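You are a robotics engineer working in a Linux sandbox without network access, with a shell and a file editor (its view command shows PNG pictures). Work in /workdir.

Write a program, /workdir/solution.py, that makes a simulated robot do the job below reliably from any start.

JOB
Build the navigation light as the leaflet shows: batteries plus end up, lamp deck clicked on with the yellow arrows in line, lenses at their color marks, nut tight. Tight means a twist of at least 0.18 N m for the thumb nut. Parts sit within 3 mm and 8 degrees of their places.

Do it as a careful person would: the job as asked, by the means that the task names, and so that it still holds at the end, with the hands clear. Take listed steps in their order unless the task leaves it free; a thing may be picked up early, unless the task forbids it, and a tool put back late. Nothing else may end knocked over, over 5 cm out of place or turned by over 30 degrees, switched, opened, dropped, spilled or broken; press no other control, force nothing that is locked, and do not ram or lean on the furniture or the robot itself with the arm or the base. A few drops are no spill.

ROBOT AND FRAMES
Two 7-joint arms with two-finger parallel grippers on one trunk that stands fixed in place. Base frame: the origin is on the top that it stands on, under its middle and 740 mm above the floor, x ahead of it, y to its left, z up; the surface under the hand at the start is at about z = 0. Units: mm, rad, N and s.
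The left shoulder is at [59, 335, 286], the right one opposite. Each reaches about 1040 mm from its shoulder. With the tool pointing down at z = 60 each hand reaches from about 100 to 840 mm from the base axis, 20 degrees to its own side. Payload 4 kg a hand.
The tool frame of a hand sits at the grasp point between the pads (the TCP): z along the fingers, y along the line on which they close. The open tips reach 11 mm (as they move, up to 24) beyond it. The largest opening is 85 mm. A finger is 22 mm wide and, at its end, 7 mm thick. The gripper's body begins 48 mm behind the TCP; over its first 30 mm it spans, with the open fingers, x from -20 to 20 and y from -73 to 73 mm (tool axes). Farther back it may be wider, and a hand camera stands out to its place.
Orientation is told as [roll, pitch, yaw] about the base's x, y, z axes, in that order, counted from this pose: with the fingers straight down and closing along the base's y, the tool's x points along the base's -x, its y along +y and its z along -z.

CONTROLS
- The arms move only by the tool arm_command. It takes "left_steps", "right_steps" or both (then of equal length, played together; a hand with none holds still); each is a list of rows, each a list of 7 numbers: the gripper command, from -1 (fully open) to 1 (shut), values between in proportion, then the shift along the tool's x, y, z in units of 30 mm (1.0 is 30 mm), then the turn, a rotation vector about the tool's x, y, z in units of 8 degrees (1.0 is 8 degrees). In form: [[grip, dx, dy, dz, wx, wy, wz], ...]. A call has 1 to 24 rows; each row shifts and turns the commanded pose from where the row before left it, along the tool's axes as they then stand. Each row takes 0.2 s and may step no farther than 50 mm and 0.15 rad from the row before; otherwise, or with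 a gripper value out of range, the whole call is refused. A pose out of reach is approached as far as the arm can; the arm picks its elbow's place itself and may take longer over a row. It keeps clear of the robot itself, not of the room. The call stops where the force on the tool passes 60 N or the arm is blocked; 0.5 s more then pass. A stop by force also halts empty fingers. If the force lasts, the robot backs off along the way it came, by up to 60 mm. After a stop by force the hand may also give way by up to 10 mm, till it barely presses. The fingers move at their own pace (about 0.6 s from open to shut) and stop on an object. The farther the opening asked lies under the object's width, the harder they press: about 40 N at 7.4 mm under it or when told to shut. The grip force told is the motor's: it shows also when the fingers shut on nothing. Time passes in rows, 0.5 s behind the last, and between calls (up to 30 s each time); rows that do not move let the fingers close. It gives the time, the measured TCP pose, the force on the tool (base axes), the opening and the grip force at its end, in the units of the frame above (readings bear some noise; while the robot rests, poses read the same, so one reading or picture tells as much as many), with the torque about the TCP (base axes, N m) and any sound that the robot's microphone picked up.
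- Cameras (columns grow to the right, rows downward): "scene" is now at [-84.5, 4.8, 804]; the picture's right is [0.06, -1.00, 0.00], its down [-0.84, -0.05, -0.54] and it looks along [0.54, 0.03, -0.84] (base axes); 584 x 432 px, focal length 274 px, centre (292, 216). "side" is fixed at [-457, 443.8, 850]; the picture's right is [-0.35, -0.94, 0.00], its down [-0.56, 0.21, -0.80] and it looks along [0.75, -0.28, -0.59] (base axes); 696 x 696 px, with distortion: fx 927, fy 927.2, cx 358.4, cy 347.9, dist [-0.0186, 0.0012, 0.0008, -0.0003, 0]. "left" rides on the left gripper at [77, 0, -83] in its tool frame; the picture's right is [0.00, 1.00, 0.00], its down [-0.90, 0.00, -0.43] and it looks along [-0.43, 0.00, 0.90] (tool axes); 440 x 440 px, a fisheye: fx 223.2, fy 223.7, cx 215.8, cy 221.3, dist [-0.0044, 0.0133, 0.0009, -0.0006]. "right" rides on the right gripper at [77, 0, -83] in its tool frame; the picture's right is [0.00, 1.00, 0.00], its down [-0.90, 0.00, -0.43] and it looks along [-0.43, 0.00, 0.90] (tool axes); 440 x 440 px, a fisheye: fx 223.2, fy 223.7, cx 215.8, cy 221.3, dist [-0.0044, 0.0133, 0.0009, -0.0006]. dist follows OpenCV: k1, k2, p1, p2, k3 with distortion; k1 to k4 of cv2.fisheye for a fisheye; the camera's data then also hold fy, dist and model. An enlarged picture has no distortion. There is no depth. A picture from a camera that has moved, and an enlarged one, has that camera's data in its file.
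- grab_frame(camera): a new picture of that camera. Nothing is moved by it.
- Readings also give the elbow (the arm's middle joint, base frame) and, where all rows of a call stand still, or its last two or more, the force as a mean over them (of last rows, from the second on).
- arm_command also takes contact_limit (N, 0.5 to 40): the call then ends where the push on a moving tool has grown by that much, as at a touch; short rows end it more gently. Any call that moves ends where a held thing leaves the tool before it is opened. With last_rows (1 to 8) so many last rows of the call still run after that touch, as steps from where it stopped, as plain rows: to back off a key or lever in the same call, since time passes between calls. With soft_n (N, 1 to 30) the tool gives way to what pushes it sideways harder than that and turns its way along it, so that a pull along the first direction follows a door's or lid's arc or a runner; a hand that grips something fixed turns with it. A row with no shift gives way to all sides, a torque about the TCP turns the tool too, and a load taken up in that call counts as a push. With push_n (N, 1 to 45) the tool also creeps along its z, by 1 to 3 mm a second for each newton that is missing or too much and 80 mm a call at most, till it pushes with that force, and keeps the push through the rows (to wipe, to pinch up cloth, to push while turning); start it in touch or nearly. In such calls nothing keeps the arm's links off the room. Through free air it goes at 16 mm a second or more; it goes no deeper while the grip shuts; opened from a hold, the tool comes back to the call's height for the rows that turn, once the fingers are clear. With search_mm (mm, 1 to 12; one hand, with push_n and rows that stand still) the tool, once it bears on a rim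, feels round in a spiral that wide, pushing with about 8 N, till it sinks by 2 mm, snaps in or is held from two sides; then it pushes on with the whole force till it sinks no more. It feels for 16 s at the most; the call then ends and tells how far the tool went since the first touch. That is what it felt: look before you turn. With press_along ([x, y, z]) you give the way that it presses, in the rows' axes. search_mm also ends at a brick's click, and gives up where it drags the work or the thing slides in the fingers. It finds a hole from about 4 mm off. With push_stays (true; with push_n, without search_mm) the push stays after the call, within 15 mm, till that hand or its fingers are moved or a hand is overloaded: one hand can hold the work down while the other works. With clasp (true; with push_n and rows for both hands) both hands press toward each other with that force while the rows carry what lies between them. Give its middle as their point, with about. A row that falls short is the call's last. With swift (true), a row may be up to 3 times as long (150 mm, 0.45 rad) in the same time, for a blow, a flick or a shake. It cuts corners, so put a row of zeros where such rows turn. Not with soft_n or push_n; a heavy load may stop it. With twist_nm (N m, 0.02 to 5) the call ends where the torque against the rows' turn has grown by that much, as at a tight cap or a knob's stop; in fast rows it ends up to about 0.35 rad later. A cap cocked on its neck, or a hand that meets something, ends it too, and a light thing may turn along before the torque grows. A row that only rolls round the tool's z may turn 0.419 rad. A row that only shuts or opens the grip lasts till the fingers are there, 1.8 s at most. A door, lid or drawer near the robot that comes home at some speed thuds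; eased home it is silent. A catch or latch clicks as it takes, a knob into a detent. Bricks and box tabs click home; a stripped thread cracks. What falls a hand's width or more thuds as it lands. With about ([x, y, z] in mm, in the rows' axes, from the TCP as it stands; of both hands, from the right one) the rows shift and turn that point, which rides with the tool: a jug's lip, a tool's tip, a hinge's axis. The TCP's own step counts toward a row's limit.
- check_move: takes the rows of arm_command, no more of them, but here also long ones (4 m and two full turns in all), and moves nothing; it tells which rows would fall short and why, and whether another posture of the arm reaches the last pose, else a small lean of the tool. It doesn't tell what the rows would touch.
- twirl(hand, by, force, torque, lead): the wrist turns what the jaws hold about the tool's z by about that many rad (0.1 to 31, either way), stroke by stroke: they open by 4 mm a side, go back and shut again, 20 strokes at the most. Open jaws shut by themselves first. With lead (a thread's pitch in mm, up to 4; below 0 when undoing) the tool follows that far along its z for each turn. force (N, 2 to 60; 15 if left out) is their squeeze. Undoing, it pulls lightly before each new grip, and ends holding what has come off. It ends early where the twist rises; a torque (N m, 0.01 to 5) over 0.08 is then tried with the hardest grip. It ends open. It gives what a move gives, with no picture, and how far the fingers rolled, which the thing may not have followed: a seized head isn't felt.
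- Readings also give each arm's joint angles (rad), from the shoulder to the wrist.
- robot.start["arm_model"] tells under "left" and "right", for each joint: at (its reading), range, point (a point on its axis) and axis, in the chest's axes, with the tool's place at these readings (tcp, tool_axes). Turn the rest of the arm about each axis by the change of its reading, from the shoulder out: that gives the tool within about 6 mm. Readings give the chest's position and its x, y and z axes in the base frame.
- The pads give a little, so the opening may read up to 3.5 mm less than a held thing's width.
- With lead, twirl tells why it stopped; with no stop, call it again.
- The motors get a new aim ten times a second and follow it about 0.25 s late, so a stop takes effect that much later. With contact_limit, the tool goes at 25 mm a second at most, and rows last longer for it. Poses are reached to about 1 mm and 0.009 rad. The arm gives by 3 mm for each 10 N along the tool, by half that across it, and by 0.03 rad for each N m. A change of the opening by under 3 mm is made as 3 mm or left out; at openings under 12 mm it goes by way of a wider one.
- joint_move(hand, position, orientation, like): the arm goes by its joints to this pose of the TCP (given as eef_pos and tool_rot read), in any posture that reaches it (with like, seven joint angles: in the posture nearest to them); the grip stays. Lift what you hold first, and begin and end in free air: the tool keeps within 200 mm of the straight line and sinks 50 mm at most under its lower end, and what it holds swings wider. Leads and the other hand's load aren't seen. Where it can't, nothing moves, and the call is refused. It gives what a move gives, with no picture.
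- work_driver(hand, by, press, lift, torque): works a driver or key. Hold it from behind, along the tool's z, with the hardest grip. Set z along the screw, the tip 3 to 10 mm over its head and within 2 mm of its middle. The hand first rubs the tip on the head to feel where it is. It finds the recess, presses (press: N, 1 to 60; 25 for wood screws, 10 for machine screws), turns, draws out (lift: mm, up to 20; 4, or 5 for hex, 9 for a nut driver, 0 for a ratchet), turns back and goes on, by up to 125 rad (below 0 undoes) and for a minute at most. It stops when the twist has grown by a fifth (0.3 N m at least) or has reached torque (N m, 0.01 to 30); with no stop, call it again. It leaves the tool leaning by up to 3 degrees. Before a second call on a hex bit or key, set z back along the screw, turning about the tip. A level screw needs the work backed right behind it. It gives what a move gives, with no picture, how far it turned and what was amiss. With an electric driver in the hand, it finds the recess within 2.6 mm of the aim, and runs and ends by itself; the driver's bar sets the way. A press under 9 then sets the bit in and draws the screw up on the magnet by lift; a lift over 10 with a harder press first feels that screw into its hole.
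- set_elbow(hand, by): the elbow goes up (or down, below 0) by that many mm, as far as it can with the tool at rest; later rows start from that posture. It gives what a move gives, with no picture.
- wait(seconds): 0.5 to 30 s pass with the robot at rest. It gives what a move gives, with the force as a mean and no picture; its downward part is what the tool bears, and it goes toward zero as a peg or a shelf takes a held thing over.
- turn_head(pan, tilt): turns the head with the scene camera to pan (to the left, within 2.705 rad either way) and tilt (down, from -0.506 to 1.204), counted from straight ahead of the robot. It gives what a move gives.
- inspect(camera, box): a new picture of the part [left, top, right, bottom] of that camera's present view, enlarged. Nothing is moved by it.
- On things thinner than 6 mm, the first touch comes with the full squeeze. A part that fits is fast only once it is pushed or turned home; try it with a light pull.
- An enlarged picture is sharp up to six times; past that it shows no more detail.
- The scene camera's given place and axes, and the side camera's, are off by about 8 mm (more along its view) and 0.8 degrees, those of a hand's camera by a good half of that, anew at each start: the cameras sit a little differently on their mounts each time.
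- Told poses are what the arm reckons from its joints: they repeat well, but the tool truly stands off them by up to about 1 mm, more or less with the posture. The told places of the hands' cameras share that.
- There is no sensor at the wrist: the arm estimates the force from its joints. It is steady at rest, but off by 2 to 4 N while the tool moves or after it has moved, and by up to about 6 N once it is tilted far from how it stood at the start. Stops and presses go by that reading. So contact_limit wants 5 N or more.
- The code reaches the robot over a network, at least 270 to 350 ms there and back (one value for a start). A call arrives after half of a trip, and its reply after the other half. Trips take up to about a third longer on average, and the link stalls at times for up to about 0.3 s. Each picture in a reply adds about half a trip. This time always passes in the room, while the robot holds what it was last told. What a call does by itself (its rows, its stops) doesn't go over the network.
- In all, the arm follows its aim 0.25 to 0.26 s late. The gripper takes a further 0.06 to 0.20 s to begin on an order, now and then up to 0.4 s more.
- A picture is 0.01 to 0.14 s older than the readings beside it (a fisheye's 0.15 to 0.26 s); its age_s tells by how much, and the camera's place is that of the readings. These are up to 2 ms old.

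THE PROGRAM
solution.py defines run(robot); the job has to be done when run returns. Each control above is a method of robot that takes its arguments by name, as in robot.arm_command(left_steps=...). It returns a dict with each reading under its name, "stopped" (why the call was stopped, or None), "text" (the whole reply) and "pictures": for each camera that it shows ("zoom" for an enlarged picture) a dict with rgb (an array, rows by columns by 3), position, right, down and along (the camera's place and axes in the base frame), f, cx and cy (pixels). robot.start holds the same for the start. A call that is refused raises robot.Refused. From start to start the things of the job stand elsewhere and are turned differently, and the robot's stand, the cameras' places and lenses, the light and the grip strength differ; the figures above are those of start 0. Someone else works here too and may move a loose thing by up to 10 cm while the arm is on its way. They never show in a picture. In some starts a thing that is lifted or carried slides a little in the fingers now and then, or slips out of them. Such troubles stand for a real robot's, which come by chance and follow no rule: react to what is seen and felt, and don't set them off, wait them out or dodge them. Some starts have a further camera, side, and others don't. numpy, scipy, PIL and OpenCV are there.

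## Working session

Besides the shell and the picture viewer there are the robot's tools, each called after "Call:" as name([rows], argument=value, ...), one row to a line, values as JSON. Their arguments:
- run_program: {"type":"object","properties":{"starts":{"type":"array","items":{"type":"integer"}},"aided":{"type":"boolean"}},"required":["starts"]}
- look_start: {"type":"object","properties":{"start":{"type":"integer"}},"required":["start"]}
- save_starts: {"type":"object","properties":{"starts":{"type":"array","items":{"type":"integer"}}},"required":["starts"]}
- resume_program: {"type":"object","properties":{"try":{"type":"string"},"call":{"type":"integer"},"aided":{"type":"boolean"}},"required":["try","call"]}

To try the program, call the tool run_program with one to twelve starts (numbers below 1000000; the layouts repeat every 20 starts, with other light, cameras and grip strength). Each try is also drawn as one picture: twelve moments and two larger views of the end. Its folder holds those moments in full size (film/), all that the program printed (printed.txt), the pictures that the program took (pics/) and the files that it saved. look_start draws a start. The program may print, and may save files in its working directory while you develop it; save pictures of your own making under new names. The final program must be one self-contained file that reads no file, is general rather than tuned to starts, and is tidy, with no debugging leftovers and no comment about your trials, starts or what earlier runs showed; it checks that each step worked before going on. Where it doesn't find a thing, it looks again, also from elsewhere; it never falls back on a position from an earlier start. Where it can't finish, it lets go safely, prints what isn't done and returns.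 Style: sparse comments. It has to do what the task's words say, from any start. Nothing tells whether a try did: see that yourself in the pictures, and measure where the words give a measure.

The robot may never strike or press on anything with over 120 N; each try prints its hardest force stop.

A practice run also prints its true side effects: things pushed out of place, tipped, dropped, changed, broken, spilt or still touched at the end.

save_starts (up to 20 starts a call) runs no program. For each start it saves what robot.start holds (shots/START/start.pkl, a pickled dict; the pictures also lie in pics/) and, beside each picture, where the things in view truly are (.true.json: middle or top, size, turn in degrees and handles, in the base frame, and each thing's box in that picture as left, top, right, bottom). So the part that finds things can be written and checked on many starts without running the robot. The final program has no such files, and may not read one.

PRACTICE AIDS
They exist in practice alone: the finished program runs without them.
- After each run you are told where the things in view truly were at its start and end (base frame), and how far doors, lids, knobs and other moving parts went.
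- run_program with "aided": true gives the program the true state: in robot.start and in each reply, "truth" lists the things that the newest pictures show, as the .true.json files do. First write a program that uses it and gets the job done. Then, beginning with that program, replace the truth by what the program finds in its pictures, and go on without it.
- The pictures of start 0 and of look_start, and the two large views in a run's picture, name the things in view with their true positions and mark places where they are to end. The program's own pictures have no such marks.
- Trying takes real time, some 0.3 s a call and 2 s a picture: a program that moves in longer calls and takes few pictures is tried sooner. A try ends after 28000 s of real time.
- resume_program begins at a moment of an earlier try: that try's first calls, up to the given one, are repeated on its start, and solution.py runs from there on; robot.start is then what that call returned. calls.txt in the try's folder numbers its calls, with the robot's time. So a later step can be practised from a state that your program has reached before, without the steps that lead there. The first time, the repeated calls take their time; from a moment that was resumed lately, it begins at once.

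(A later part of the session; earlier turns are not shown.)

```bash
cd /workdir; cat src/h_job.py
```

```text
# ---------------------------------------------------------------- the job

ORDER = [BATTERY] * 4 + [SEAL, DECK, LAMP, *LENSES, LID, NUT]
BEARINGS = dict(zip(LENSES, (np.pi, -0.982, 0.982)))
# Heights of a part's bottom in its seat and where it first meets the light, over the base's or else the deck's bottom.
ON_BASE = {BATTERY: (18, 44), SEAL: (24.2, 44), DECK: (32, 44)}
ON_DECK = {LAMP: (49.2, 104), **dict.fromkeys(LENSES, (42.6, 49.6)), LID: (75.8, 104), NUT: (92, 104)}
LEVELS = {**ON_BASE, **ON_DECK}
SEATED = np.array([2, 2, 3, 0.03, 0.03, 0.1])
# Ways in which the seal ring hangs on the battery holder: shift toward its low side, height, tilt in degrees.
HANGS = ((0, 28, 8), (0, 35, 11), (0.4, 37.5, 15), (1.3, 36, 20), (2, 37, 25), (4.5, 42.5, 11), (4, 40, 19))
PITCH = 1.0
TWIST = 0.38


class Job(Hands):
    def __init__(self, robot):
        super().__init__(robot)
        self.built = []

    def seats(self, shape):
        """Where a part may go, in the frame of the light's base."""
        if shape is BATTERY:
            taken = [seat[:2, 3] for _, seat in self.built]
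            return [shift(*hole, ON_BASE[shape][0]) @ turn(z=heading(hole)) for hole in HOLES
                    if all(np.linalg.norm(hole - other) > 7 for other in taken)]
        if shape in ON_BASE:
            return [shift(z=ON_BASE[shape][0])]
        return [shift(z=ON_BASE[DECK][0] + ON_DECK[shape][0]) @ turn(z=BEARINGS.get(shape, 0))]

    def prepare(self):
        """Finds the parts, sets the hands' cameras right and sees that the base stands within easy reach."""
        for hand in HANDS:
            self.glide(hand, shift(z=430 - self.pose(hand)[2, 3]) @ self.pose(hand), step=45)
        self.survey()
        for hand in HANDS:
            if not any(self.calibrate(hand) for _ in range(5)):
                raise Setback(f"the {hand} hand's camera could not be set right")
            if hand == HANDS[0]:
                self.correct_survey()
        for part in self.parts:
            if part.pose is None and part.shape is not BLOCK:
                self.search(part)

    def awkward(self):
        """Whether some seat is out of easy reach for both hands."""
        for shape in (BATTERY, SEAL, *LENSES):
            part = Part(shape)
            for seat in self.seats(shape):
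                options = [(pose, grasp.pose) for grasp in building_grasps(shape)
                           for pose in spins(self.base.pose @ seat, shape is SEAL)]
                plans = [plan for hand in HANDS for plan in self.landings(hand, part, 14, options, True)]
                if min([plan.cost for plan in plans], default=np.inf) > 1.5:
                    return True
        return False

    def choose(self, part):
        """The move that builds a part in, or else one that brings it nearer to that."""
        move = None
        if tilt(part.pose) < 0.3 and part is not self.base:
            goals = [self.base.pose @ seat for seat in self.seats(part.shape)]
            move = self.best_move(part, self.picks(part, building_grasps(part.shape), True), goals, True)
        if move is None or move.pick.cost > 3.2:
            roomier = self.shifting_move(part, shifting_grasps(part.shape))
            if move is None or (roomier and roomier.pick.cost < move.pick.cost - 1.5):
                move = roomier
        return move or self.shifting_move(part, rescuing_grasps(part.shape))

    def sight(self, hand):
        """Measures where the light stands; tells whether that is about where it was thought to be."""
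        base, before = self.base, self.base.pose
        if not self.measure(base, hand):
            if not self.take_stock([self.picture(hand, base.middle, 200)], [base]):
                self.search(base)
            return False
        distance, angle = difference(before, base.pose)
        return distance < 12 and (angle < 0.2 or LID in base.shape.pieces)

    def circle_light(self, hand):
        """Takes the hand's camera about a quarter of the way round the light."""
        yaws = heading((self.pose(hand) @ inverse(DOWN))[:, 0]) + np.array([1.2, 1.6, 2.0, -1.6])
        for plan in self.vantage(hand, (*self.base.middle[:2], self.base.top), 90, yaws, [0], 20)[:1]:
            self.start(plan)

    def watch(self, hand):
        """Measures the light from close above, going back over it if it had to be looked for."""
        for _ in range(4):
            if self.sight(hand):
                return
            self.circle_light(hand)
        raise Setback("the base does not keep its place")

    def height(self, part, goal):
        """How far a held part is above its goal."""
        return ((self.pose(part.hand) @ part.in_hand) - goal)[2, 3]

    def push(self, hand, force, **options):
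        return self.rows(hand, np.zeros((4, 6)), push_n=force, **options)

    def line_up(self, part, seat):
        """Brings a held part over its seat; gives its goal."""
        for _ in range(4):
            self.carry(part, self.base.pose @ seat, True)
            if self.sight(part.hand):
                break
        else:
            raise Setback("the base does not keep its place")
        if not self.check_grip(part) or tilt(part.pose) > 12 * DEG:
            raise Setback(f"the {part.name} has shifted in the fingers")
        goal = self.base.pose @ seat
        if self.free_to_spin(part, True):
            goal = spun_like(goal, part.pose)
        self.glide(part.hand, shift(z=self.height(part, goal)) @ goal @ inverse(part.in_hand), step=20)
        return goal

    def lower(self, part, goal, slack=2.5):
        """Lets a held part down into its seat, feeling for it if need be; tells whether it came within slack of it."""
        hand, tool = part.hand, goal @ inverse(part.in_hand)
        bottom, entry = LEVELS[part.shape]
        if not self.glide(hand, shift(z=entry - bottom + 10) @ tool, step=5, contact_limit=9) and part.shape is not DECK:
            return False
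        if self.hover(hand, shift(z=entry - bottom + 4) @ tool, 0.45):
            self.glide(hand, shift(z=-self.height(part, goal) - 1) @ self.aim[hand], step=4, contact_limit=7)
        note(f"   {part.name} height {self.height(part, goal):.1f} off {((self.pose(hand) @ part.in_hand) - goal)[:2, 3]}")  # dbg
        for _ in range(4):
            before = self.height(part, goal)
            self.push(hand, 10)
            if self.height(part, goal) > before - 2:
                break
        if self.height(part, goal) > slack:
            note(f"   {part.name} FEEL at {self.height(part, goal):.1f}")  # dbg
            self.push(hand, 10, search_mm=2.5)
        note(f"   {part.name} height {self.height(part, goal):.1f} off {((self.pose(hand) @ part.in_hand) - goal)[:2, 3]}")  # dbg
        return -4 < self.height(part, goal) < slack

    def seal_pose(self, hand):
        """How the seal ring lies on the base, in the base's frame; or None."""
        self.watch(hand)
        base, others = self.base.pose, [self.base.body]
        view = self.picture(hand, apply(base, (0, 0, 35)), 48)
        guesses = [shift(z=z) for z in (24.2, 28, 32, 36, 44)]
        guesses += [turn(z=yaw) @ shift(x, 0, z) @ turn(y=pitch * DEG) for yaw in circle(16) for x, z, pitch in HANGS]
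        guesses.sort(key=lambda guess: -view.likeness(*view.cover(SEAL, base @ guess, others))[0])
        fits = [fit(SEAL.solids, base @ guess, [view], np.array([2, 2, 3, 0.1, 0.1, 0.01]), 2.7, others) for guess in guesses[:5]]
        pose, quality = max(fits, key=lambda found: found[1])
        ring = Part(SEAL); ring.pose = pose; show(view, [ring], "seal", others); note(f"   seal q{quality:.2f} {P4(inverse(base) @ pose)} {TRUE(self, ring)}")  # dbg
        return inverse(base) @ pose if quality > 0.35 else None

    def press_seal(self, hand, pose):
        """Pushes the ring down with a fingertip on its high side, drawing that side outward."""
        slope, frame = tilt(pose), turn(z=heading(pose[:2, 2]) + np.pi)
        inner, level = 26.3, 31.5
        if apply(pose, SEAL.hull)[:, 2].max() > 46:
            cells = [x + np.sqrt(49 - max(abs(y) - 11.5, 0) ** 2) for x, y in HOLES @ frame[:2, :2] if abs(y) < 18.5]
            inner, level = max(max(cells) + 1, pose[:3, 3] @ frame[:3, 0] + 24.6 * np.cos(slope) - 8 * np.sin(slope)), 44
        opening, frame = inner + 27, self.base.pose @ frame
        tools = [frame @ shift(inner - opening / 2) @ turn(z=side * np.pi / 2) @ DOWN @ shift(z=-tip_reach(opening)) for side in (-1, 1)]
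        for plan in self.plans(hand, [[shift(z=z) @ tool for z in (110, level)] for tool in tools], 0.0, opening, [self.base])[:1]:
            tool = tools[plan.index]
            self.start(plan)
            self.grip(hand, opening)
            if self.hover(hand, shift(z=72) @ tool, 0.45):
                if not self.glide(hand, shift(z=level - 72) @ self.aim[hand], step=3, contact_limit=6):
                    self.glide(hand, shift(*3 * (level > 40) * frame[:3, 0]) @ self.aim[hand], step=0.6, push_n=10)
                    self.push(hand, 12)
            note("   seal pressed to", self.pose(hand)[2, 3] - tip_reach(opening))  # dbg
            self.glide(hand, shift(z=115) @ tool, step=18)

    def fit_seal(self, part, goal):
        """No finger fits between ring and batteries, so the ring is let go just over them and then pressed home.

        It swings toward the fingers as they open. If it still hangs in the end, the deck's rim presses it.
        """
        hand, tool = part.hand, goal @ inverse(part.in_hand)
        lead = 1.7 * unit((goal - tool)[:2, 3])
        if not self.hover(hand, shift(*lead, self.base.top - 1 - goal[2, 3]) @ tool, 0.3):
            return False
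        self.release(part, 45)
        part.lose(self.base.middle)
        for _ in range(6):
            pose = self.seal_pose(hand)
            if pose is None:
                self.circle_light(hand)
                pose = self.seal_pose(hand)
            if pose is None:
                raise Setback("the seal ring missed the base")
            if pose[2, 3] < ON_BASE[SEAL][0] + 2.5 and tilt(pose) < 5 * DEG:
                break
            self.press_seal(hand, pose)
        return True

    def click_deck(self, part, goal):
        self.heard.clear()
        self.lower(part, goal, 6)
        for force in (22, 34, 45):
            if not self.heard and self.height(part, goal) < 6:
                self.push(part.hand, force)
                note(f"   {part.name} height {self.height(part, goal):.1f} {self.heard}")  # dbg
        return any("snap" in sound or "click" in sound for sound in self.heard)

    def fit_lens(self, part, goal):
        """A lens may cling to the inner finger, so the open hand eases inward, and then shuts to feel whether it is empty."""
        hand = part.hand
        if not self.lower(part, goal):
            return False
        part.hand = None
        self.grip(hand, 12.6)
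        self.glide(hand, shift(*2.5 * unit((goal - self.pose(hand))[:2, 3])) @ self.aim[hand], step=1.3)
        self.glide(hand, shift(z=20) @ self.aim[hand], step=5)
        if self.grip(hand, 0.0) > 3:
            part.hand = hand
            return False
        self.glide(hand, shift(z=45) @ self.aim[hand], step=15)
        return True

    def screw_nut(self, part, goal):
        """Runs the nut down its thread, all but the last turn. At the thread's start it may jump off and take again."""
        hand = part.hand
        if not self.lower(part, goal, 9.5):
            return False
        angle = 2 * np.pi * (self.height(part, goal) - 1) / PITCH
        part.hand, part.pose, self.opening[hand] = None, goal, part.width + 13
        for _ in range(8):
            if angle < 1:
                break
            reply = self.call("twirl", hand=hand, by=min(angle, 11), lead=PITCH, force=15, torque=0.25)
            self.aim[hand] = self.pose(hand)
            if not reply["stopped"]:
                angle -= 11
            elif "come off" in reply["stopped"]:
                self.grip(hand, part.width + 13)
            else:
                break
        self.tighten(part, hand)
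        return True

    def tighten(self, nut, hand):
        """Turns the nut till the twist ends three strokes in a row. Pressing on it keeps the base from turning along."""
        arm, grasp, firm = self.arms[hand], building_grasps(NUT)[0], 0
        for _ in range(40):
            self.grip(hand, grasp.width + 13)
            self.roll(hand, -1.4 - np.sign(arm.axes[6] @ arm.tool[:3, 2]) * self.joints(hand)[6])
            self.measure(self.base, hand)
            nut.pose = spun_like(self.base.pose @ self.seats(NUT)[0], self.pose(hand) @ inverse(grasp.pose))
            self.glide(hand, nut.pose @ grasp.pose @ turn(z=0.1))
            if abs(self.grip(hand, 0.0) - grasp.width) > 3:
                break
            self.push(hand, 16)
            before = self.pose(hand)
            self.roll(hand, 2.3, 0.1, push_n=16, twist_nm=TWIST)
            firm = firm + 1 if difference(before, self.pose(hand))[1] < 1.2 else 0
            note("   stroke", round(difference(before, self.pose(hand))[1], 2), [(t['name'][-4:], t['centre'], t['yaw']) for t in self.state.get('truth') or [] if 'nut' in t['name'] or 'base' in t['name']])  # dbg
            if firm == 3:
                break
        self.grip(hand, grasp.width + 13)
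        self.glide(hand, self.pose(hand) @ shift(z=-60), step=15)
        if firm < 3:
            nut.lose(self.base.middle)
            raise Setback("the thumb nut does not get tight")

    def insert(self, part, seat):
        """Puts a held part in its seat and lets go of it."""
        hand = part.hand
        put = {SEAL: self.fit_seal, DECK: self.click_deck, NUT: self.screw_nut,
               **dict.fromkeys(LENSES, self.fit_lens)}.get(part.shape, self.lower)
        for _ in range(3):
            if put(part, self.line_up(part, seat)):
                break
            note("MISSED", part.name)  # dbg
            self.back_off(hand)
        else:
            raise Setback(f"the {part.name} does not go into its seat")
        if part.hand:
            self.release(part, 65)

    def confirm(self, part, seat, hand):
        """Sees that a part is in its seat, if need be from other sides."""
        shape = part.shape
        for look in range(3):
            part.pose, part.exact = self.base.pose @ seat, True
            self.watch(hand)
            goal, others = self.base.pose @ seat, [self.base.body]
            view = self.picture(hand, apply(goal, shape.centre), shape.size + 14)
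            part.pose, quality = fit(shape.solids, goal, [view], SEATED, 4, others)
            note(f"   confirm {part.name} q{quality:.2f} {P4(inverse(goal) @ part.pose)} {TRUE(self, part)}")  # dbg
            show(view, [part], "confirm", others)  # dbg
            distance, angle = difference(goal, part.pose)
            if quality > 0.42 and distance < 3 and angle < 8 * DEG:
                return
            if look < 2:
                self.circle_light(hand)
        part.lose(self.base.middle)
        raise Setback(f"the {part.name} is not in its seat")

    def recover(self):
        """Gets the hands clear of the parts, and empty."""
        for hand in HANDS:
            try:
                self.back_off(hand)
                if self.held(hand):
                    self.put_aside(self.held(hand))
            except Setback:
                if self.held(hand):
                    raise

    def build_in(self, shape):
        reason = None
        for _ in range(18):
            try:
                if self.base.pose is None:
                    self.search(self.base)
                part = min((part for part in self.parts if part.shape is shape),
                           key=lambda part: 0 if part.pose is None else np.linalg.norm(part.middle - self.base.middle))
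                if not self.built and self.awkward():
                    part = self.base
                move = self.pick(part, lambda: self.choose(part))
                if not move.building:
                    self.set_down(part, move.goal)
                    continue
                seat = min(self.seats(shape), key=lambda seat: difference(self.base.pose @ seat, move.goal)[0])
                self.insert(part, seat)
                if shape is not SEAL:
                    self.confirm(part, seat, move.hand)
            except Setback as setback:
                note("SETBACK", setback)  # dbg
                self.recover()
                if isinstance(setback, Missing) and isinstance(reason, Missing):
                    raise
                reason = setback
                continue
            self.parts.remove(part)
            self.built.append((shape, seat))
            self.base.shape = BASE.joined(self.built)
            return
        raise Setback(reason or f"the {shape.name} cannot be brought into reach")

    def withdraw(self):
        """Lets go of what is still held, on whatever lies under it, and parks the arms."""
        for hand in HANDS:
            try:
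                part = self.held(hand)
                if part:
                    self.glide(hand, shift(z=-apply(part.pose, part.shape.hull)[:, 2].min()) @ self.pose(hand), 5, contact_limit=6)
                    self.release(part)
                self.back_off(hand)
                self.park(hand)
            except Setback as setback:
                print(f"The {hand} arm stays where it is: {setback}.")


def run(robot):
    warnings.simplefilter("ignore")
    job = Job(robot)
    try:
        job.prepare()
        for shape in ORDER:
            job.build_in(shape)
    except Setback as setback:
        print(f"Not built in: {', '.join(shape.name for shape in ORDER[len(job.built):])}. Why: {setback}.")
    job.withdraw()
```

```bash
cd /workdir; cat src/e_rig.py src/f_bench.py
```

```text
# ---------------------------------------------------------------- moving and looking

PARK = np.array([0, -0.1, 0, 1.15, 0, 1.3, 0])
LENS = shift(77, 0, -83) @ turn(y=-0.445) @ turn(z=np.pi / 2)


class Plan:
    def __init__(self, hand, index, cost, postures):
        self.hand, self.index, self.cost, self.postures = hand, index, cost, postures


class Rig:
    """The robot: its readings, its cameras and moves that keep clear of the room and the parts."""

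    def __init__(self, robot):
        self.robot = robot
        self.state = dict(robot.start)
        chest = np.array(self.state["chest position"])
        self.arms = {hand: Arm(self.state["arm_model"][hand], chest) for hand in HANDS}
        self.room = Room()
        self.parts = []
        self.aim = {hand: self.pose(hand) for hand in HANDS}
        self.opening = {hand: 85.0 for hand in HANDS}
        self.frames = dict(robot.start["pictures"])
        self.mounts = {camera: np.eye(4) for camera in HANDS + ("scene",)}
        self.tints = {}
        self.heard = []

    def call(self, control, **arguments):
        try:
            reply = getattr(self.robot, control)(**arguments)
        except self.robot.Refused as refusal:
            note("REFUSED", control, refusal)  # dbg
            raise Refusal(f"{control} was refused: {refusal}")
        self.state.update(reply)
        self.heard += [line for line in reply["text"].splitlines() if line.startswith("heard")]
        note_call(self, control, arguments, reply)  # dbg
        for part in filter(None, map(self.held, HANDS)):
            before, part.pose = part.middle, self.pose(part.hand) @ part.in_hand
            if self.width(part.hand) < 1.5 or "left the tool" in (reply.get("stopped") or ""):
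                self.aim[part.hand] = self.pose(part.hand)
                part.lose(part.middle + np.clip(before - part.middle, -70, 70))
                raise Setback(f"the {part.name} slipped out of the hand")
        return reply

    def pose(self, hand):
        pose = shift(*self.state[hand + "_eef_pos"])
        pose[:3, :3] = Rotation.from_euler("xyz", self.state[hand + "_tool_rot"]).as_matrix()
        return pose @ DOWN

    def joints(self, hand):
        return np.array(self.state[hand + "_joint angles"])

    def width(self, hand):
        return self.state[hand + "_grip_width"]

    def held(self, hand):
        return next((part for part in self.parts if part.hand == hand), None)

    def rows(self, hand, rows, **options):
        """Plays rows of (shift, turn) in the tool's axes."""
        grip = float(np.clip(1 - self.opening[hand] / 42.5, -1, 1))
        steps = [[grip, *(row[:3] / 30).tolist(), *(row[3:] / (8 * DEG)).tolist()] for row in np.array(rows, float)]
        for first in range(0, len(steps), 24):
            reply = self.call("arm_command", **{hand + "_steps": steps[first:first + 24]}, **options)
            if reply["stopped"]:
                break
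        for row in np.array(rows, float):
            self.aim[hand] = self.aim[hand] @ shift(*row[:3]) @ turn(*row[3:])
        distance, angle = difference(self.aim[hand], self.pose(hand))
        if reply["stopped"] or "push_n" in options or distance > 4 or angle > 0.04:
            self.aim[hand] = self.pose(hand)
        return reply

    def glide(self, hand, goal, step=30.0, **options):
        """Moves in a straight line; tells whether nothing stopped it."""
        rest = inverse(self.aim[hand]) @ goal
        spin = Rotation.from_matrix(rest[:3, :3]).as_rotvec()
        count = int(max(np.linalg.norm(rest[:3, 3]) / step, np.linalg.norm(spin) / 0.1)) + 1
        rows = [np.r_[rest[:3, 3] / count @ turn(*spin * i / count)[:3, :3], spin / count] for i in range(count)]
        return not self.rows(hand, rows, **options)["stopped"]

    def grip(self, hand, opening):
        self.opening[hand] = opening
        self.rows(hand, [np.zeros(6)])
        return self.width(hand)

    def roll(self, hand, angle, step=0.4, **options):
        """Turns the tool about its own axis; tells whether nothing stopped it."""
        count = int(abs(angle) / step) + 1
        return not self.rows(hand, [(0, 0, 0, 0, 0, angle / count)] * count, **options)["stopped"]

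    def body(self, hand, opening=None):
        part = self.held(hand)
        if opening is None:
            opening = self.width(hand)
        if part is None:
            return hand_balls(opening)
        return np.vstack([hand_balls(opening), part.shape.placed_balls(part.in_hand)])

    def gap(self, hand, q, body, skip=(), other=None):
        """The clearance of each posture. The other arm is taken as it stands, or as given."""
        centres, radii = self.arms[hand].balls(q, body)
        far = OTHER[hand]
        far_q = self.joints(far) if other is None else other
        far_centres, far_radii = self.arms[far].balls(far_q[None], hand_balls(self.width(far)))
        fixed = np.vstack([self.room.trunk, self.arms[far].column, np.c_[far_centres[0], far_radii]])
        column = self.arms[hand].column
        gaps = [ball_gap(centres, radii, fixed[:, :3], fixed[:, 3]),
                ball_gap(centres[:, 14:], radii[14:], column[:, :3], column[:, 3]),
                ball_gap(centres[:, 21:], radii[21:], centres[:, :8], radii[:8]),
                self.room.gap(centres[:, 2:], radii[2:]) - 5,
                ((centres[..., 2] - radii) * np.where(radii > 12, 2, 30))[:, :16 + len(hand_balls(0))].min(1)]
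        things = [part.balls for part in self.parts if part.pose is not None and not part.hand and part not in skip]
        if things:
            things = np.vstack(things)
            gaps.append(2 * ball_gap(centres[:, 14:], radii[14:], things[:, :3], things[:, 3]))
        return np.min(gaps, axis=0)

    def plans(self, hand, tracks, costs=0.0, opening=None, skip=(), other=None):
        """Rates tracks, which are equally long lists of tool poses; gives the feasible ones, the best first."""
        arm, tracks = self.arms[hand], np.array(tracks)
        costs = np.broadcast_to(costs, len(tracks))
        body = self.body(hand, opening)
        if other is None:
            other = self.joints(OTHER[hand]) if self.held(OTHER[hand]) else PARK
        found = []
        for swivel in (0.0, 0.7, -0.7):
            extra = costs + 1.5 * abs(swivel)
            index = np.flatnonzero(extra < min([plan.cost for plan in found], default=np.inf))
            q, postures, worst = None, np.zeros(tracks.shape[:2] + (7,)), np.zeros(len(tracks))
            for k in reversed(range(tracks.shape[1])):
                if len(index) == 0:
                    break
                before = arm.seed(tracks[index, k], swivel) if q is None else q
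                after, slack = arm.solve(tracks[index, k], before)
                good = slack > 0.04
                if q is not None:
                    good &= np.abs(after - before).max(1) < 2
                index, q, slack = index[good], after[good], slack[good]
                gap = np.concatenate([self.gap(hand, q[i:i + 64], body, skip, other) for i in range(0, len(q), 64)] or [[]])
                postures[index, k] = q
                worst[index] = np.maximum(worst[index], 2 * np.maximum(1 - slack / 0.25, 0) ** 2
                                          + 3 * np.maximum(1 - gap / 30, 0) ** 2)
                index, q = index[gap > 0], q[gap > 0]
            for i in index:
                way = 0.2 * np.abs(postures[i, 0] - self.joints(hand)).max()
                found.append(Plan(hand, i, extra[i] + worst[i] + way, postures[i]))
        return sorted(found, key=lambda plan: plan.cost)

    def passable(self, hand, start, end, skip):
        q = start + np.linspace(0, 1, int(np.abs(end - start).max() / 0.04) + 3)[:, None] * (end - start)
        tcp = self.arms[hand].chain(q)[2][:, :3, 3]
        line = tcp[-1] - tcp[0]
        along = np.clip((tcp - tcp[0]) @ line / max(line @ line, 1), 0, 1)
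        if np.linalg.norm(tcp - tcp[0] - along[:, None] * line, axis=1).max() > 170:
            return False
        lower_end = tcp[[0, -1], 2].min()
        if tcp[:, 2].min() < lower_end - (12 if lower_end < 220 else 35):
            return False
        gap = self.gap(hand, q, self.body(hand), skip)
        away = np.linalg.norm(tcp[:, None] - tcp[[0, -1]], axis=2)
        return bool(np.all(gap >= np.minimum(20, (gap[[0, -1]] - 3 + 0.1 * away).min(1))))

    def route(self, hand, goal, skip, refused):
        """Postures that lead to the goal, leaving out the legs that were refused."""
        def free(a, b):
            return all(np.abs(np.r_[a, b] - leg).max() > 0.2 for leg in refused) and self.passable(hand, a, b, skip)

        arm, start = self.arms[hand], self.joints(hand)
        if free(start, goal):
            return [goal]
        stops = []
        for q in (start, goal, (start + goal) / 2):
            pose = arm.chain(q[None])[2][0]
            moved = np.array([shift(x, y, z) @ pose for x, y in ((0, 0), (70, 0), (-70, 0), (0, 70), (0, -70))
                              for z in (0, 60, 140, 260) if x or y or z])
            raised, slack = arm.solve(moved, np.tile(q, (len(moved), 1)))
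            stops += list(raised[slack > 0.04])
            stops += [np.r_[swing, PARK[1:6], q[6]] for swing in (0, q[0] / 2, q[0])]
        stops = np.array(stops)
        nodes = np.vstack([start, goal, stops[self.gap(hand, stops, self.body(hand), skip) > 8]])
        length = np.abs(nodes[:, None] - nodes).max(2) + 0.4
        checked = set()
        for _ in range(400):
            cost, after = length[:, 1].copy(), np.ones(len(nodes), int)
            cost[1] = 0
            for _ in range(4):
                after, cost = np.argmin(length + cost, 1), (length + cost).min(1)
                cost[1] = 0
            if not np.isfinite(cost[0]):
                break
            path = [0]
            while path[-1] != 1 and len(path) < 8:
                path.append(after[path[-1]])
            for a, b in zip(path, path[1:]):
                if (a, b) not in checked and not free(nodes[a], nodes[b]):
                    length[a, b] = length[b, a] = np.inf
                    break
                checked.add((a, b))
            else:
                return list(nodes[path[1:]])
        raise Setback(f"the {hand} arm finds no clear way")

    def travel(self, hand, goal, skip=(), refused=()):
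        """Goes to a posture by the joints."""
        for q in self.route(hand, goal, skip, refused):
            pose = self.arms[hand].chain(q[None])[2][0]
            angles = Rotation.from_matrix((pose @ DOWN)[:3, :3]).as_euler("xyz")
            try:
                reply = self.call("joint_move", hand=hand, position=pose[:3, 3].tolist(), orientation=angles.tolist(),
                                  like=q.tolist())
            except Refusal:
                if len(refused) == 4:
                    raise
                return self.travel(hand, goal, skip, (*refused, np.r_[self.joints(hand), q]))
            self.aim[hand] = self.pose(hand)
            if reply["stopped"] or difference(pose, self.pose(hand))[0] > 10:
                raise Setback(f"the {hand} arm was stopped on its way")

    def park(self, hand):
        now = self.joints(hand)
        if np.abs(now - PARK)[:6].max() > 0.15:
            self.travel(hand, np.r_[PARK[:6], np.clip(now[6], -2.0, 2.0)])

    def start(self, plan, skip=()):
        """Goes to the first pose of a plan, with the other arm out of the way unless it is at work."""
        if not self.held(OTHER[plan.hand]):
            self.park(OTHER[plan.hand])
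        self.travel(plan.hand, plan.postures[0], skip)

    def picture(self, camera, centre, reach):
        """An enlarged picture of what lies within reach of centre."""
        frame = self.frames[camera]
        height, width = frame["rgb"].shape[:2]
        told = camera_pose(frame) if camera == "scene" else self.pose(camera) @ LENS
        x, y, z = apply(inverse(told @ self.mounts[camera]), centre)
        distance = np.linalg.norm([x, y, z])
        scale = 1 / z if camera == "scene" else np.arctan2(np.hypot(x, y), z) / max(np.hypot(x, y), 1e-6)
        half = np.clip(frame["f"] * np.arctan(reach / distance), height / 12 + 1, 0.26 * height)
        half = np.array([half * width / height, half])
        middle = np.clip(frame["f"] * scale * np.array([x, y]) + (frame["cx"], frame["cy"]), half, (width, height) - half)
        reply = self.call("inspect", camera=camera, box=[int(v) for v in np.r_[middle - half, middle + half]])
        return self.view(camera, reply["pictures"]["zoom"])

    def view(self, camera, frame):
        if camera not in self.tints:
            self.tints[camera] = table_tint(frame["rgb"])
        bodies = [(TRUNK, np.eye(4))]
        if self.room.leaflet is not None:
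            bodies.append((LEAFLET, self.room.leaflet @ turn(x=np.pi / 2)))
        if camera in HANDS:
            bodies.append((finger_solids(self.width(camera)), self.pose(camera)))
        view = View(frame, self.mounts[camera], self.tints[camera], bodies)
        view.camera = camera
        view.tag = f"{CALLS[0]:03d}_{camera}"  # dbg
        keep(self, view, frame)  # dbg
        return view


# ---------------------------------------------------------------- keeping track of the parts


class Part:
    """A loose thing. In a hand, in_hand is its pose in the tool frame and width the opening that it keeps."""

    def __init__(self, shape):
        self.shape, self.name = shape, shape.name
        self.pose = self.hand = self.in_hand = self.width = self.lost_near = None
        self.exact = False

    def lose(self, near):
        self.pose, self.hand, self.exact, self.lost_near = None, None, False, near

    @property
    def middle(self):
        return apply(self.pose, self.shape.centre)

    @property
    def body(self):
        return self.shape.shown(self.pose), self.pose

    @property
    def balls(self):
        return self.shape.placed_balls(self.pose)

    @property
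    def top(self):
        return apply(self.pose, self.shape.hull)[:, 2].max()


class Bench(Rig):
    """The robot with its map of the table."""

    def __init__(self, robot):
        super().__init__(robot)
        self.parts = [Part(shape) for shape in SHAPES for _ in range(shape.count)]
        self.base = next(part for part in self.parts if part.shape is BASE)

    def others(self, but=None):
        return [part for part in self.parts if part is not but and part.pose is not None]

    def bodies(self, but):
        """The parts that may hide, or stand behind, the one that is looked at."""
        return [part.body for part in self.others(but) if part.hand
                or (part.exact and np.linalg.norm(part.middle - but.middle) < 110 + part.shape.size)]

    def take_stock(self, views, wanted, lost=None):
        """Enters in the map those of the wanted parts that the views show, and gives them. The lost one may lie anyhow."""
        found = [(score, shape, pose, view.pose[:3, 3]) for view in views for shape in dict.fromkeys(part.shape for part in wanted)
                 for score, pose in detect(view, shape, lost is not None and shape is lost.shape)]
        fixed = [part for part in self.others() if part not in wanted or (part is self.base and part.shape is not BASE)]
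        seen = []
        for score, shape, pose, eye in sorted(found, key=lambda item: -item[0]):
            middle = apply(pose, shape.centre)
            free = [part for part in wanted if part.shape is shape and part not in seen]
            outside = np.any(middle[:2] < self.room.low) or np.any(middle[:2] > self.room.high)
            if not free or score < (0.6 if outside else 0.47):
                continue
            known = [part for part in seen + fixed if part not in free]
            rays = unit(apply(pose, shape.hull[::5]) * 0.7 + middle * 0.3 - eye)
            if np.isfinite(cast([part.body for part in known], eye, rays)[0]).mean() > 0.55 or any(
                    np.linalg.norm((part.middle - middle)[:2]) < 0.4 * min(part.shape.size + shape.size, 100)
                    for part in known if not part.hand):
                continue
            part = min(free, key=lambda part: 45 if part.pose is None else np.linalg.norm(part.middle - middle))
            note(f"   seen {shape.name} {score:.2f} {P4(pose)} was {P4(part.pose)}")  # dbg
            part.pose, part.exact = pose, False
            seen.append(part)
            self.room.admit(middle)
        if isinstance(views, list): show(views[0], seen, "stock")  # dbg
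        return seen

    def survey(self, lost=None):
        """Looks over the table from the head."""
        for hand in HANDS:
            if not self.held(hand):
                self.park(hand)
        self.call("turn_head", pan=0.0, tilt=1.1)
        self.frames["scene"] = self.call("grab_frame", camera="scene")["pictures"]["scene"]
        if "scene" not in self.tints:
            self.picture("scene", (330, 0, 0), 250)
        if self.room.leaflet is None:
            self.room.leaflet = find_leaflet(self.view("scene", self.frames["scene"]))
            note("leaflet", P4(self.room.leaflet))  # dbg
        tiles = [(x, y, 0) for x in (110, 290, 490, 730) for y in (-400, -135, 135, 400)]
        self.take_stock((self.picture("scene", tile, 150) for tile in tiles), [part for part in self.parts if not part.hand], lost)

    def correct_survey(self):
        """Shifts what only the head has seen by the error of its camera, which the base's true place shows."""
        for hand in HANDS:
            self.park(hand)
        offsets = [(self.base.pose - pose)[:2, 3] for _, pose in detect(self.picture("scene", self.base.middle, 120), BASE)]
        offset = min(offsets, key=np.linalg.norm, default=(0, 0))
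        note("survey offset", offsets)  # dbg
        if np.linalg.norm(offset) > 40:
            return
        move, told = shift(*offset), camera_pose(self.frames["scene"])
        self.mounts["scene"] = inverse(told) @ move @ told @ self.mounts["scene"]
        for part in self.others():
            if not part.exact:
                part.pose = move @ part.pose
        if self.room.leaflet is not None:
            self.room.leaflet = move @ self.room.leaflet

    def vantage(self, hand, point, height, yaws=circle(12), leans=(0, 25 * DEG), aside=50):
        """Plans for looking down at a point."""
        options = [(yaw, side, lean) for yaw in yaws for lean in leans for side in (circle(4) if lean else [0])]
        tracks = [[shift(*point) @ turn(z=yaw + side) @ turn(y=lean) @ turn(z=-side) @ DOWN @ shift(-aside, 0, -height)]
                  for yaw, side, lean in options]
        return self.plans(hand, tracks, np.array([8 * lean ** 2 for _, _, lean in options]))

    def idle(self, hand):
        return 0.8 * (np.abs(self.joints(OTHER[hand]) - PARK)[:6].max() > 0.15)

    def look_down(self, point, hands):
        """Brings a hand's camera high over a point, on a side from which no camera looks now; gives that hand, or None."""
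        def sightline(tool):
            return unit((tool @ LENS)[:3, 3] - point)

        def cost(plan):
            line = sightline(self.arms[plan.hand].chain(plan.postures)[2][0])
            return plan.cost + self.idle(plan.hand) + 3 * any(line @ sightline(self.pose(hand)) > 0.88 for hand in HANDS)

        for plan in sorted((plan for hand in hands for plan in self.vantage(hand, point, 250, aside=-45)), key=cost)[:4]:
            try:
                self.start(plan)
            except Setback:
                continue
            return plan.hand
        return None

    def search(self, part):
        """Looks for a part: near its last place, then from the head, then all over the table."""
        if part.pose is not None:
            part.lose(part.middle)
        near = part.lost_near
        note("search", part.name, near)  # dbg
        hands = [hand for hand in HANDS if self.held(hand)] or HANDS
        places = [(x, y) for x in (300, 500, 110, 700) for y in (390, 130, -130, -390)]
        for place in [near, near] * (near is not None) + [None] + places:
            if place is None:
                self.survey(part)
            else:
                hand = self.look_down(np.r_[place[:2], 0], hands)
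                if hand and self.take_stock([self.picture(hand, np.r_[place[:2], 0], 190)], [part], part):
                    self.measure(part, hand)
            if part.pose is not None:
                return
        raise Missing(f"the {part.name} is nowhere to be seen")

    def measure(self, part, hand, margin=14):
        """Refines the place of a part that rests on the table from a close picture; tells whether it was made out."""
        shape, others = part.shape, self.bodies(part)
        view = self.picture(hand, part.middle, min(shape.size, 60) + margin)

        def refined(pose, reach=2.7):
            pose, quality = fit(shape.shown(pose), pose, [view], reach=reach, others=others, frame=shift(*apply(pose, shape.centre)))
            return rate(view, shape, pose, quality, others), pose

        guesses = [refined(part.pose)] + [refined(part.pose, 8)] * (not part.exact)
        if max(score for score, _ in guesses) < 0.72:
            guesses += [refined(part.pose, 12), refined(view.nearby(shape, part.pose, margin, others), 4)]
            guesses += [found for found in detect(view, shape, True, others)
                        if np.linalg.norm(apply(found[1], shape.centre) - part.middle) < 15 + margin]
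        score, pose = max(guesses, key=lambda guess: guess[0])
        if shape in (NUT, LID) and abs(pose[2, 2]) > 0.9:
            score, pose = max(refined(pose), refined(shape.upturned(pose), 5.5), key=lambda guess: guess[0])
        if any(solid.mark for solid in shape.shown(pose)):
            spun = max((pose @ turn(z=spin) for spin in circle(60)), key=lambda spun: view.marks(shape, spun, others))
            if view.marks(shape, spun, others) > max(view.marks(shape, pose, others), 0) + 0.4:
                score, pose = refined(spun)
            if not part.exact or difference(pose, part.pose)[0] > 4:
                score *= view.marks(shape, pose, others) > -0.3 or LENSES[0] in shape.pieces
        note(f"   measure {part.name} {score:.2f} {P4(pose)} was {P4(part.pose)} {TRUE(self, part)}")  # dbg
        made_out = score > (0.36 if part.exact and difference(pose, part.pose)[0] < 2.5 else 0.5)
        if made_out:
            part.pose, part.exact = pose, True
        show(view, [part], "measure", others)  # dbg
        return made_out

    def calibrate(self, hand):
        """Finds how the camera sits on its hand, from several views of the bare base; tells whether they agree."""
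        base, views, sightings = self.base, [], []
        if base.pose is None:
            self.search(base)
        for yaw, height, aside in ((0, 190, 50), (80, 70, 10), (170, 60, 70), (260, 110, 20), (310, 150, 130)):
            yaws = (yaw + np.array([0, -25, 25, -50, 50])) * DEG
            plans = self.vantage(hand, base.middle, height, yaws, (0, 20 * DEG, 40 * DEG), aside)
            if not plans:
                continue
            self.start(plans[0])
            view = self.picture(hand, base.middle, 72 if views else 90)
            found = [(score, pose) for score, pose in detect(view, BASE) if difference(pose, base.pose)[0] < 40]
            note("   cal", [(round(float(s), 2), P4(p)) for s, p in found])  # dbg
            if found:
                views.append(view)
                sightings.append(max(found, key=lambda sighting: sighting[0]))
                base.pose = sightings[0][1]
            elif not views:
                self.search(base)
                return False
        if len(views) < 3:
            return False
        mount, place = rough_mount(views, [apply(pose, (0, 0, 15)) for _, pose in sightings])
        for view in views:
            view.mount = mount
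        pose = max(sightings, key=lambda sighting: sighting[0])[1]
        pose, quality = fit(BASE.solids, shift(*place - pose[:2, 3]) @ pose, views, reach=8, mount_spread=MOUNT_SPREAD)
        fits = [fit(BASE.solids, pose, [view], reach=1.8) for view in views]
        note(f"calibrated {hand} q{quality:.2f} {P4(pose)} {[(round(difference(p, pose)[0], 2), round(q, 2)) for p, q in fits]} {views[0].mount[:3, 3]} {Rotation.from_matrix(views[0].mount[:3, :3]).as_rotvec() * 1000}".replace("np.float64", ""))  # dbg
        if any(difference(alone, pose)[0] > 1.2 or share < 0.6 * quality for alone, share in fits) or quality < 0.35:
            for view in views: base.pose = pose; show(view, [base], "cal")  # dbg
            return False
        self.mounts[hand], base.pose = views[0].mount, pose
        return self.measure(base, hand)
```

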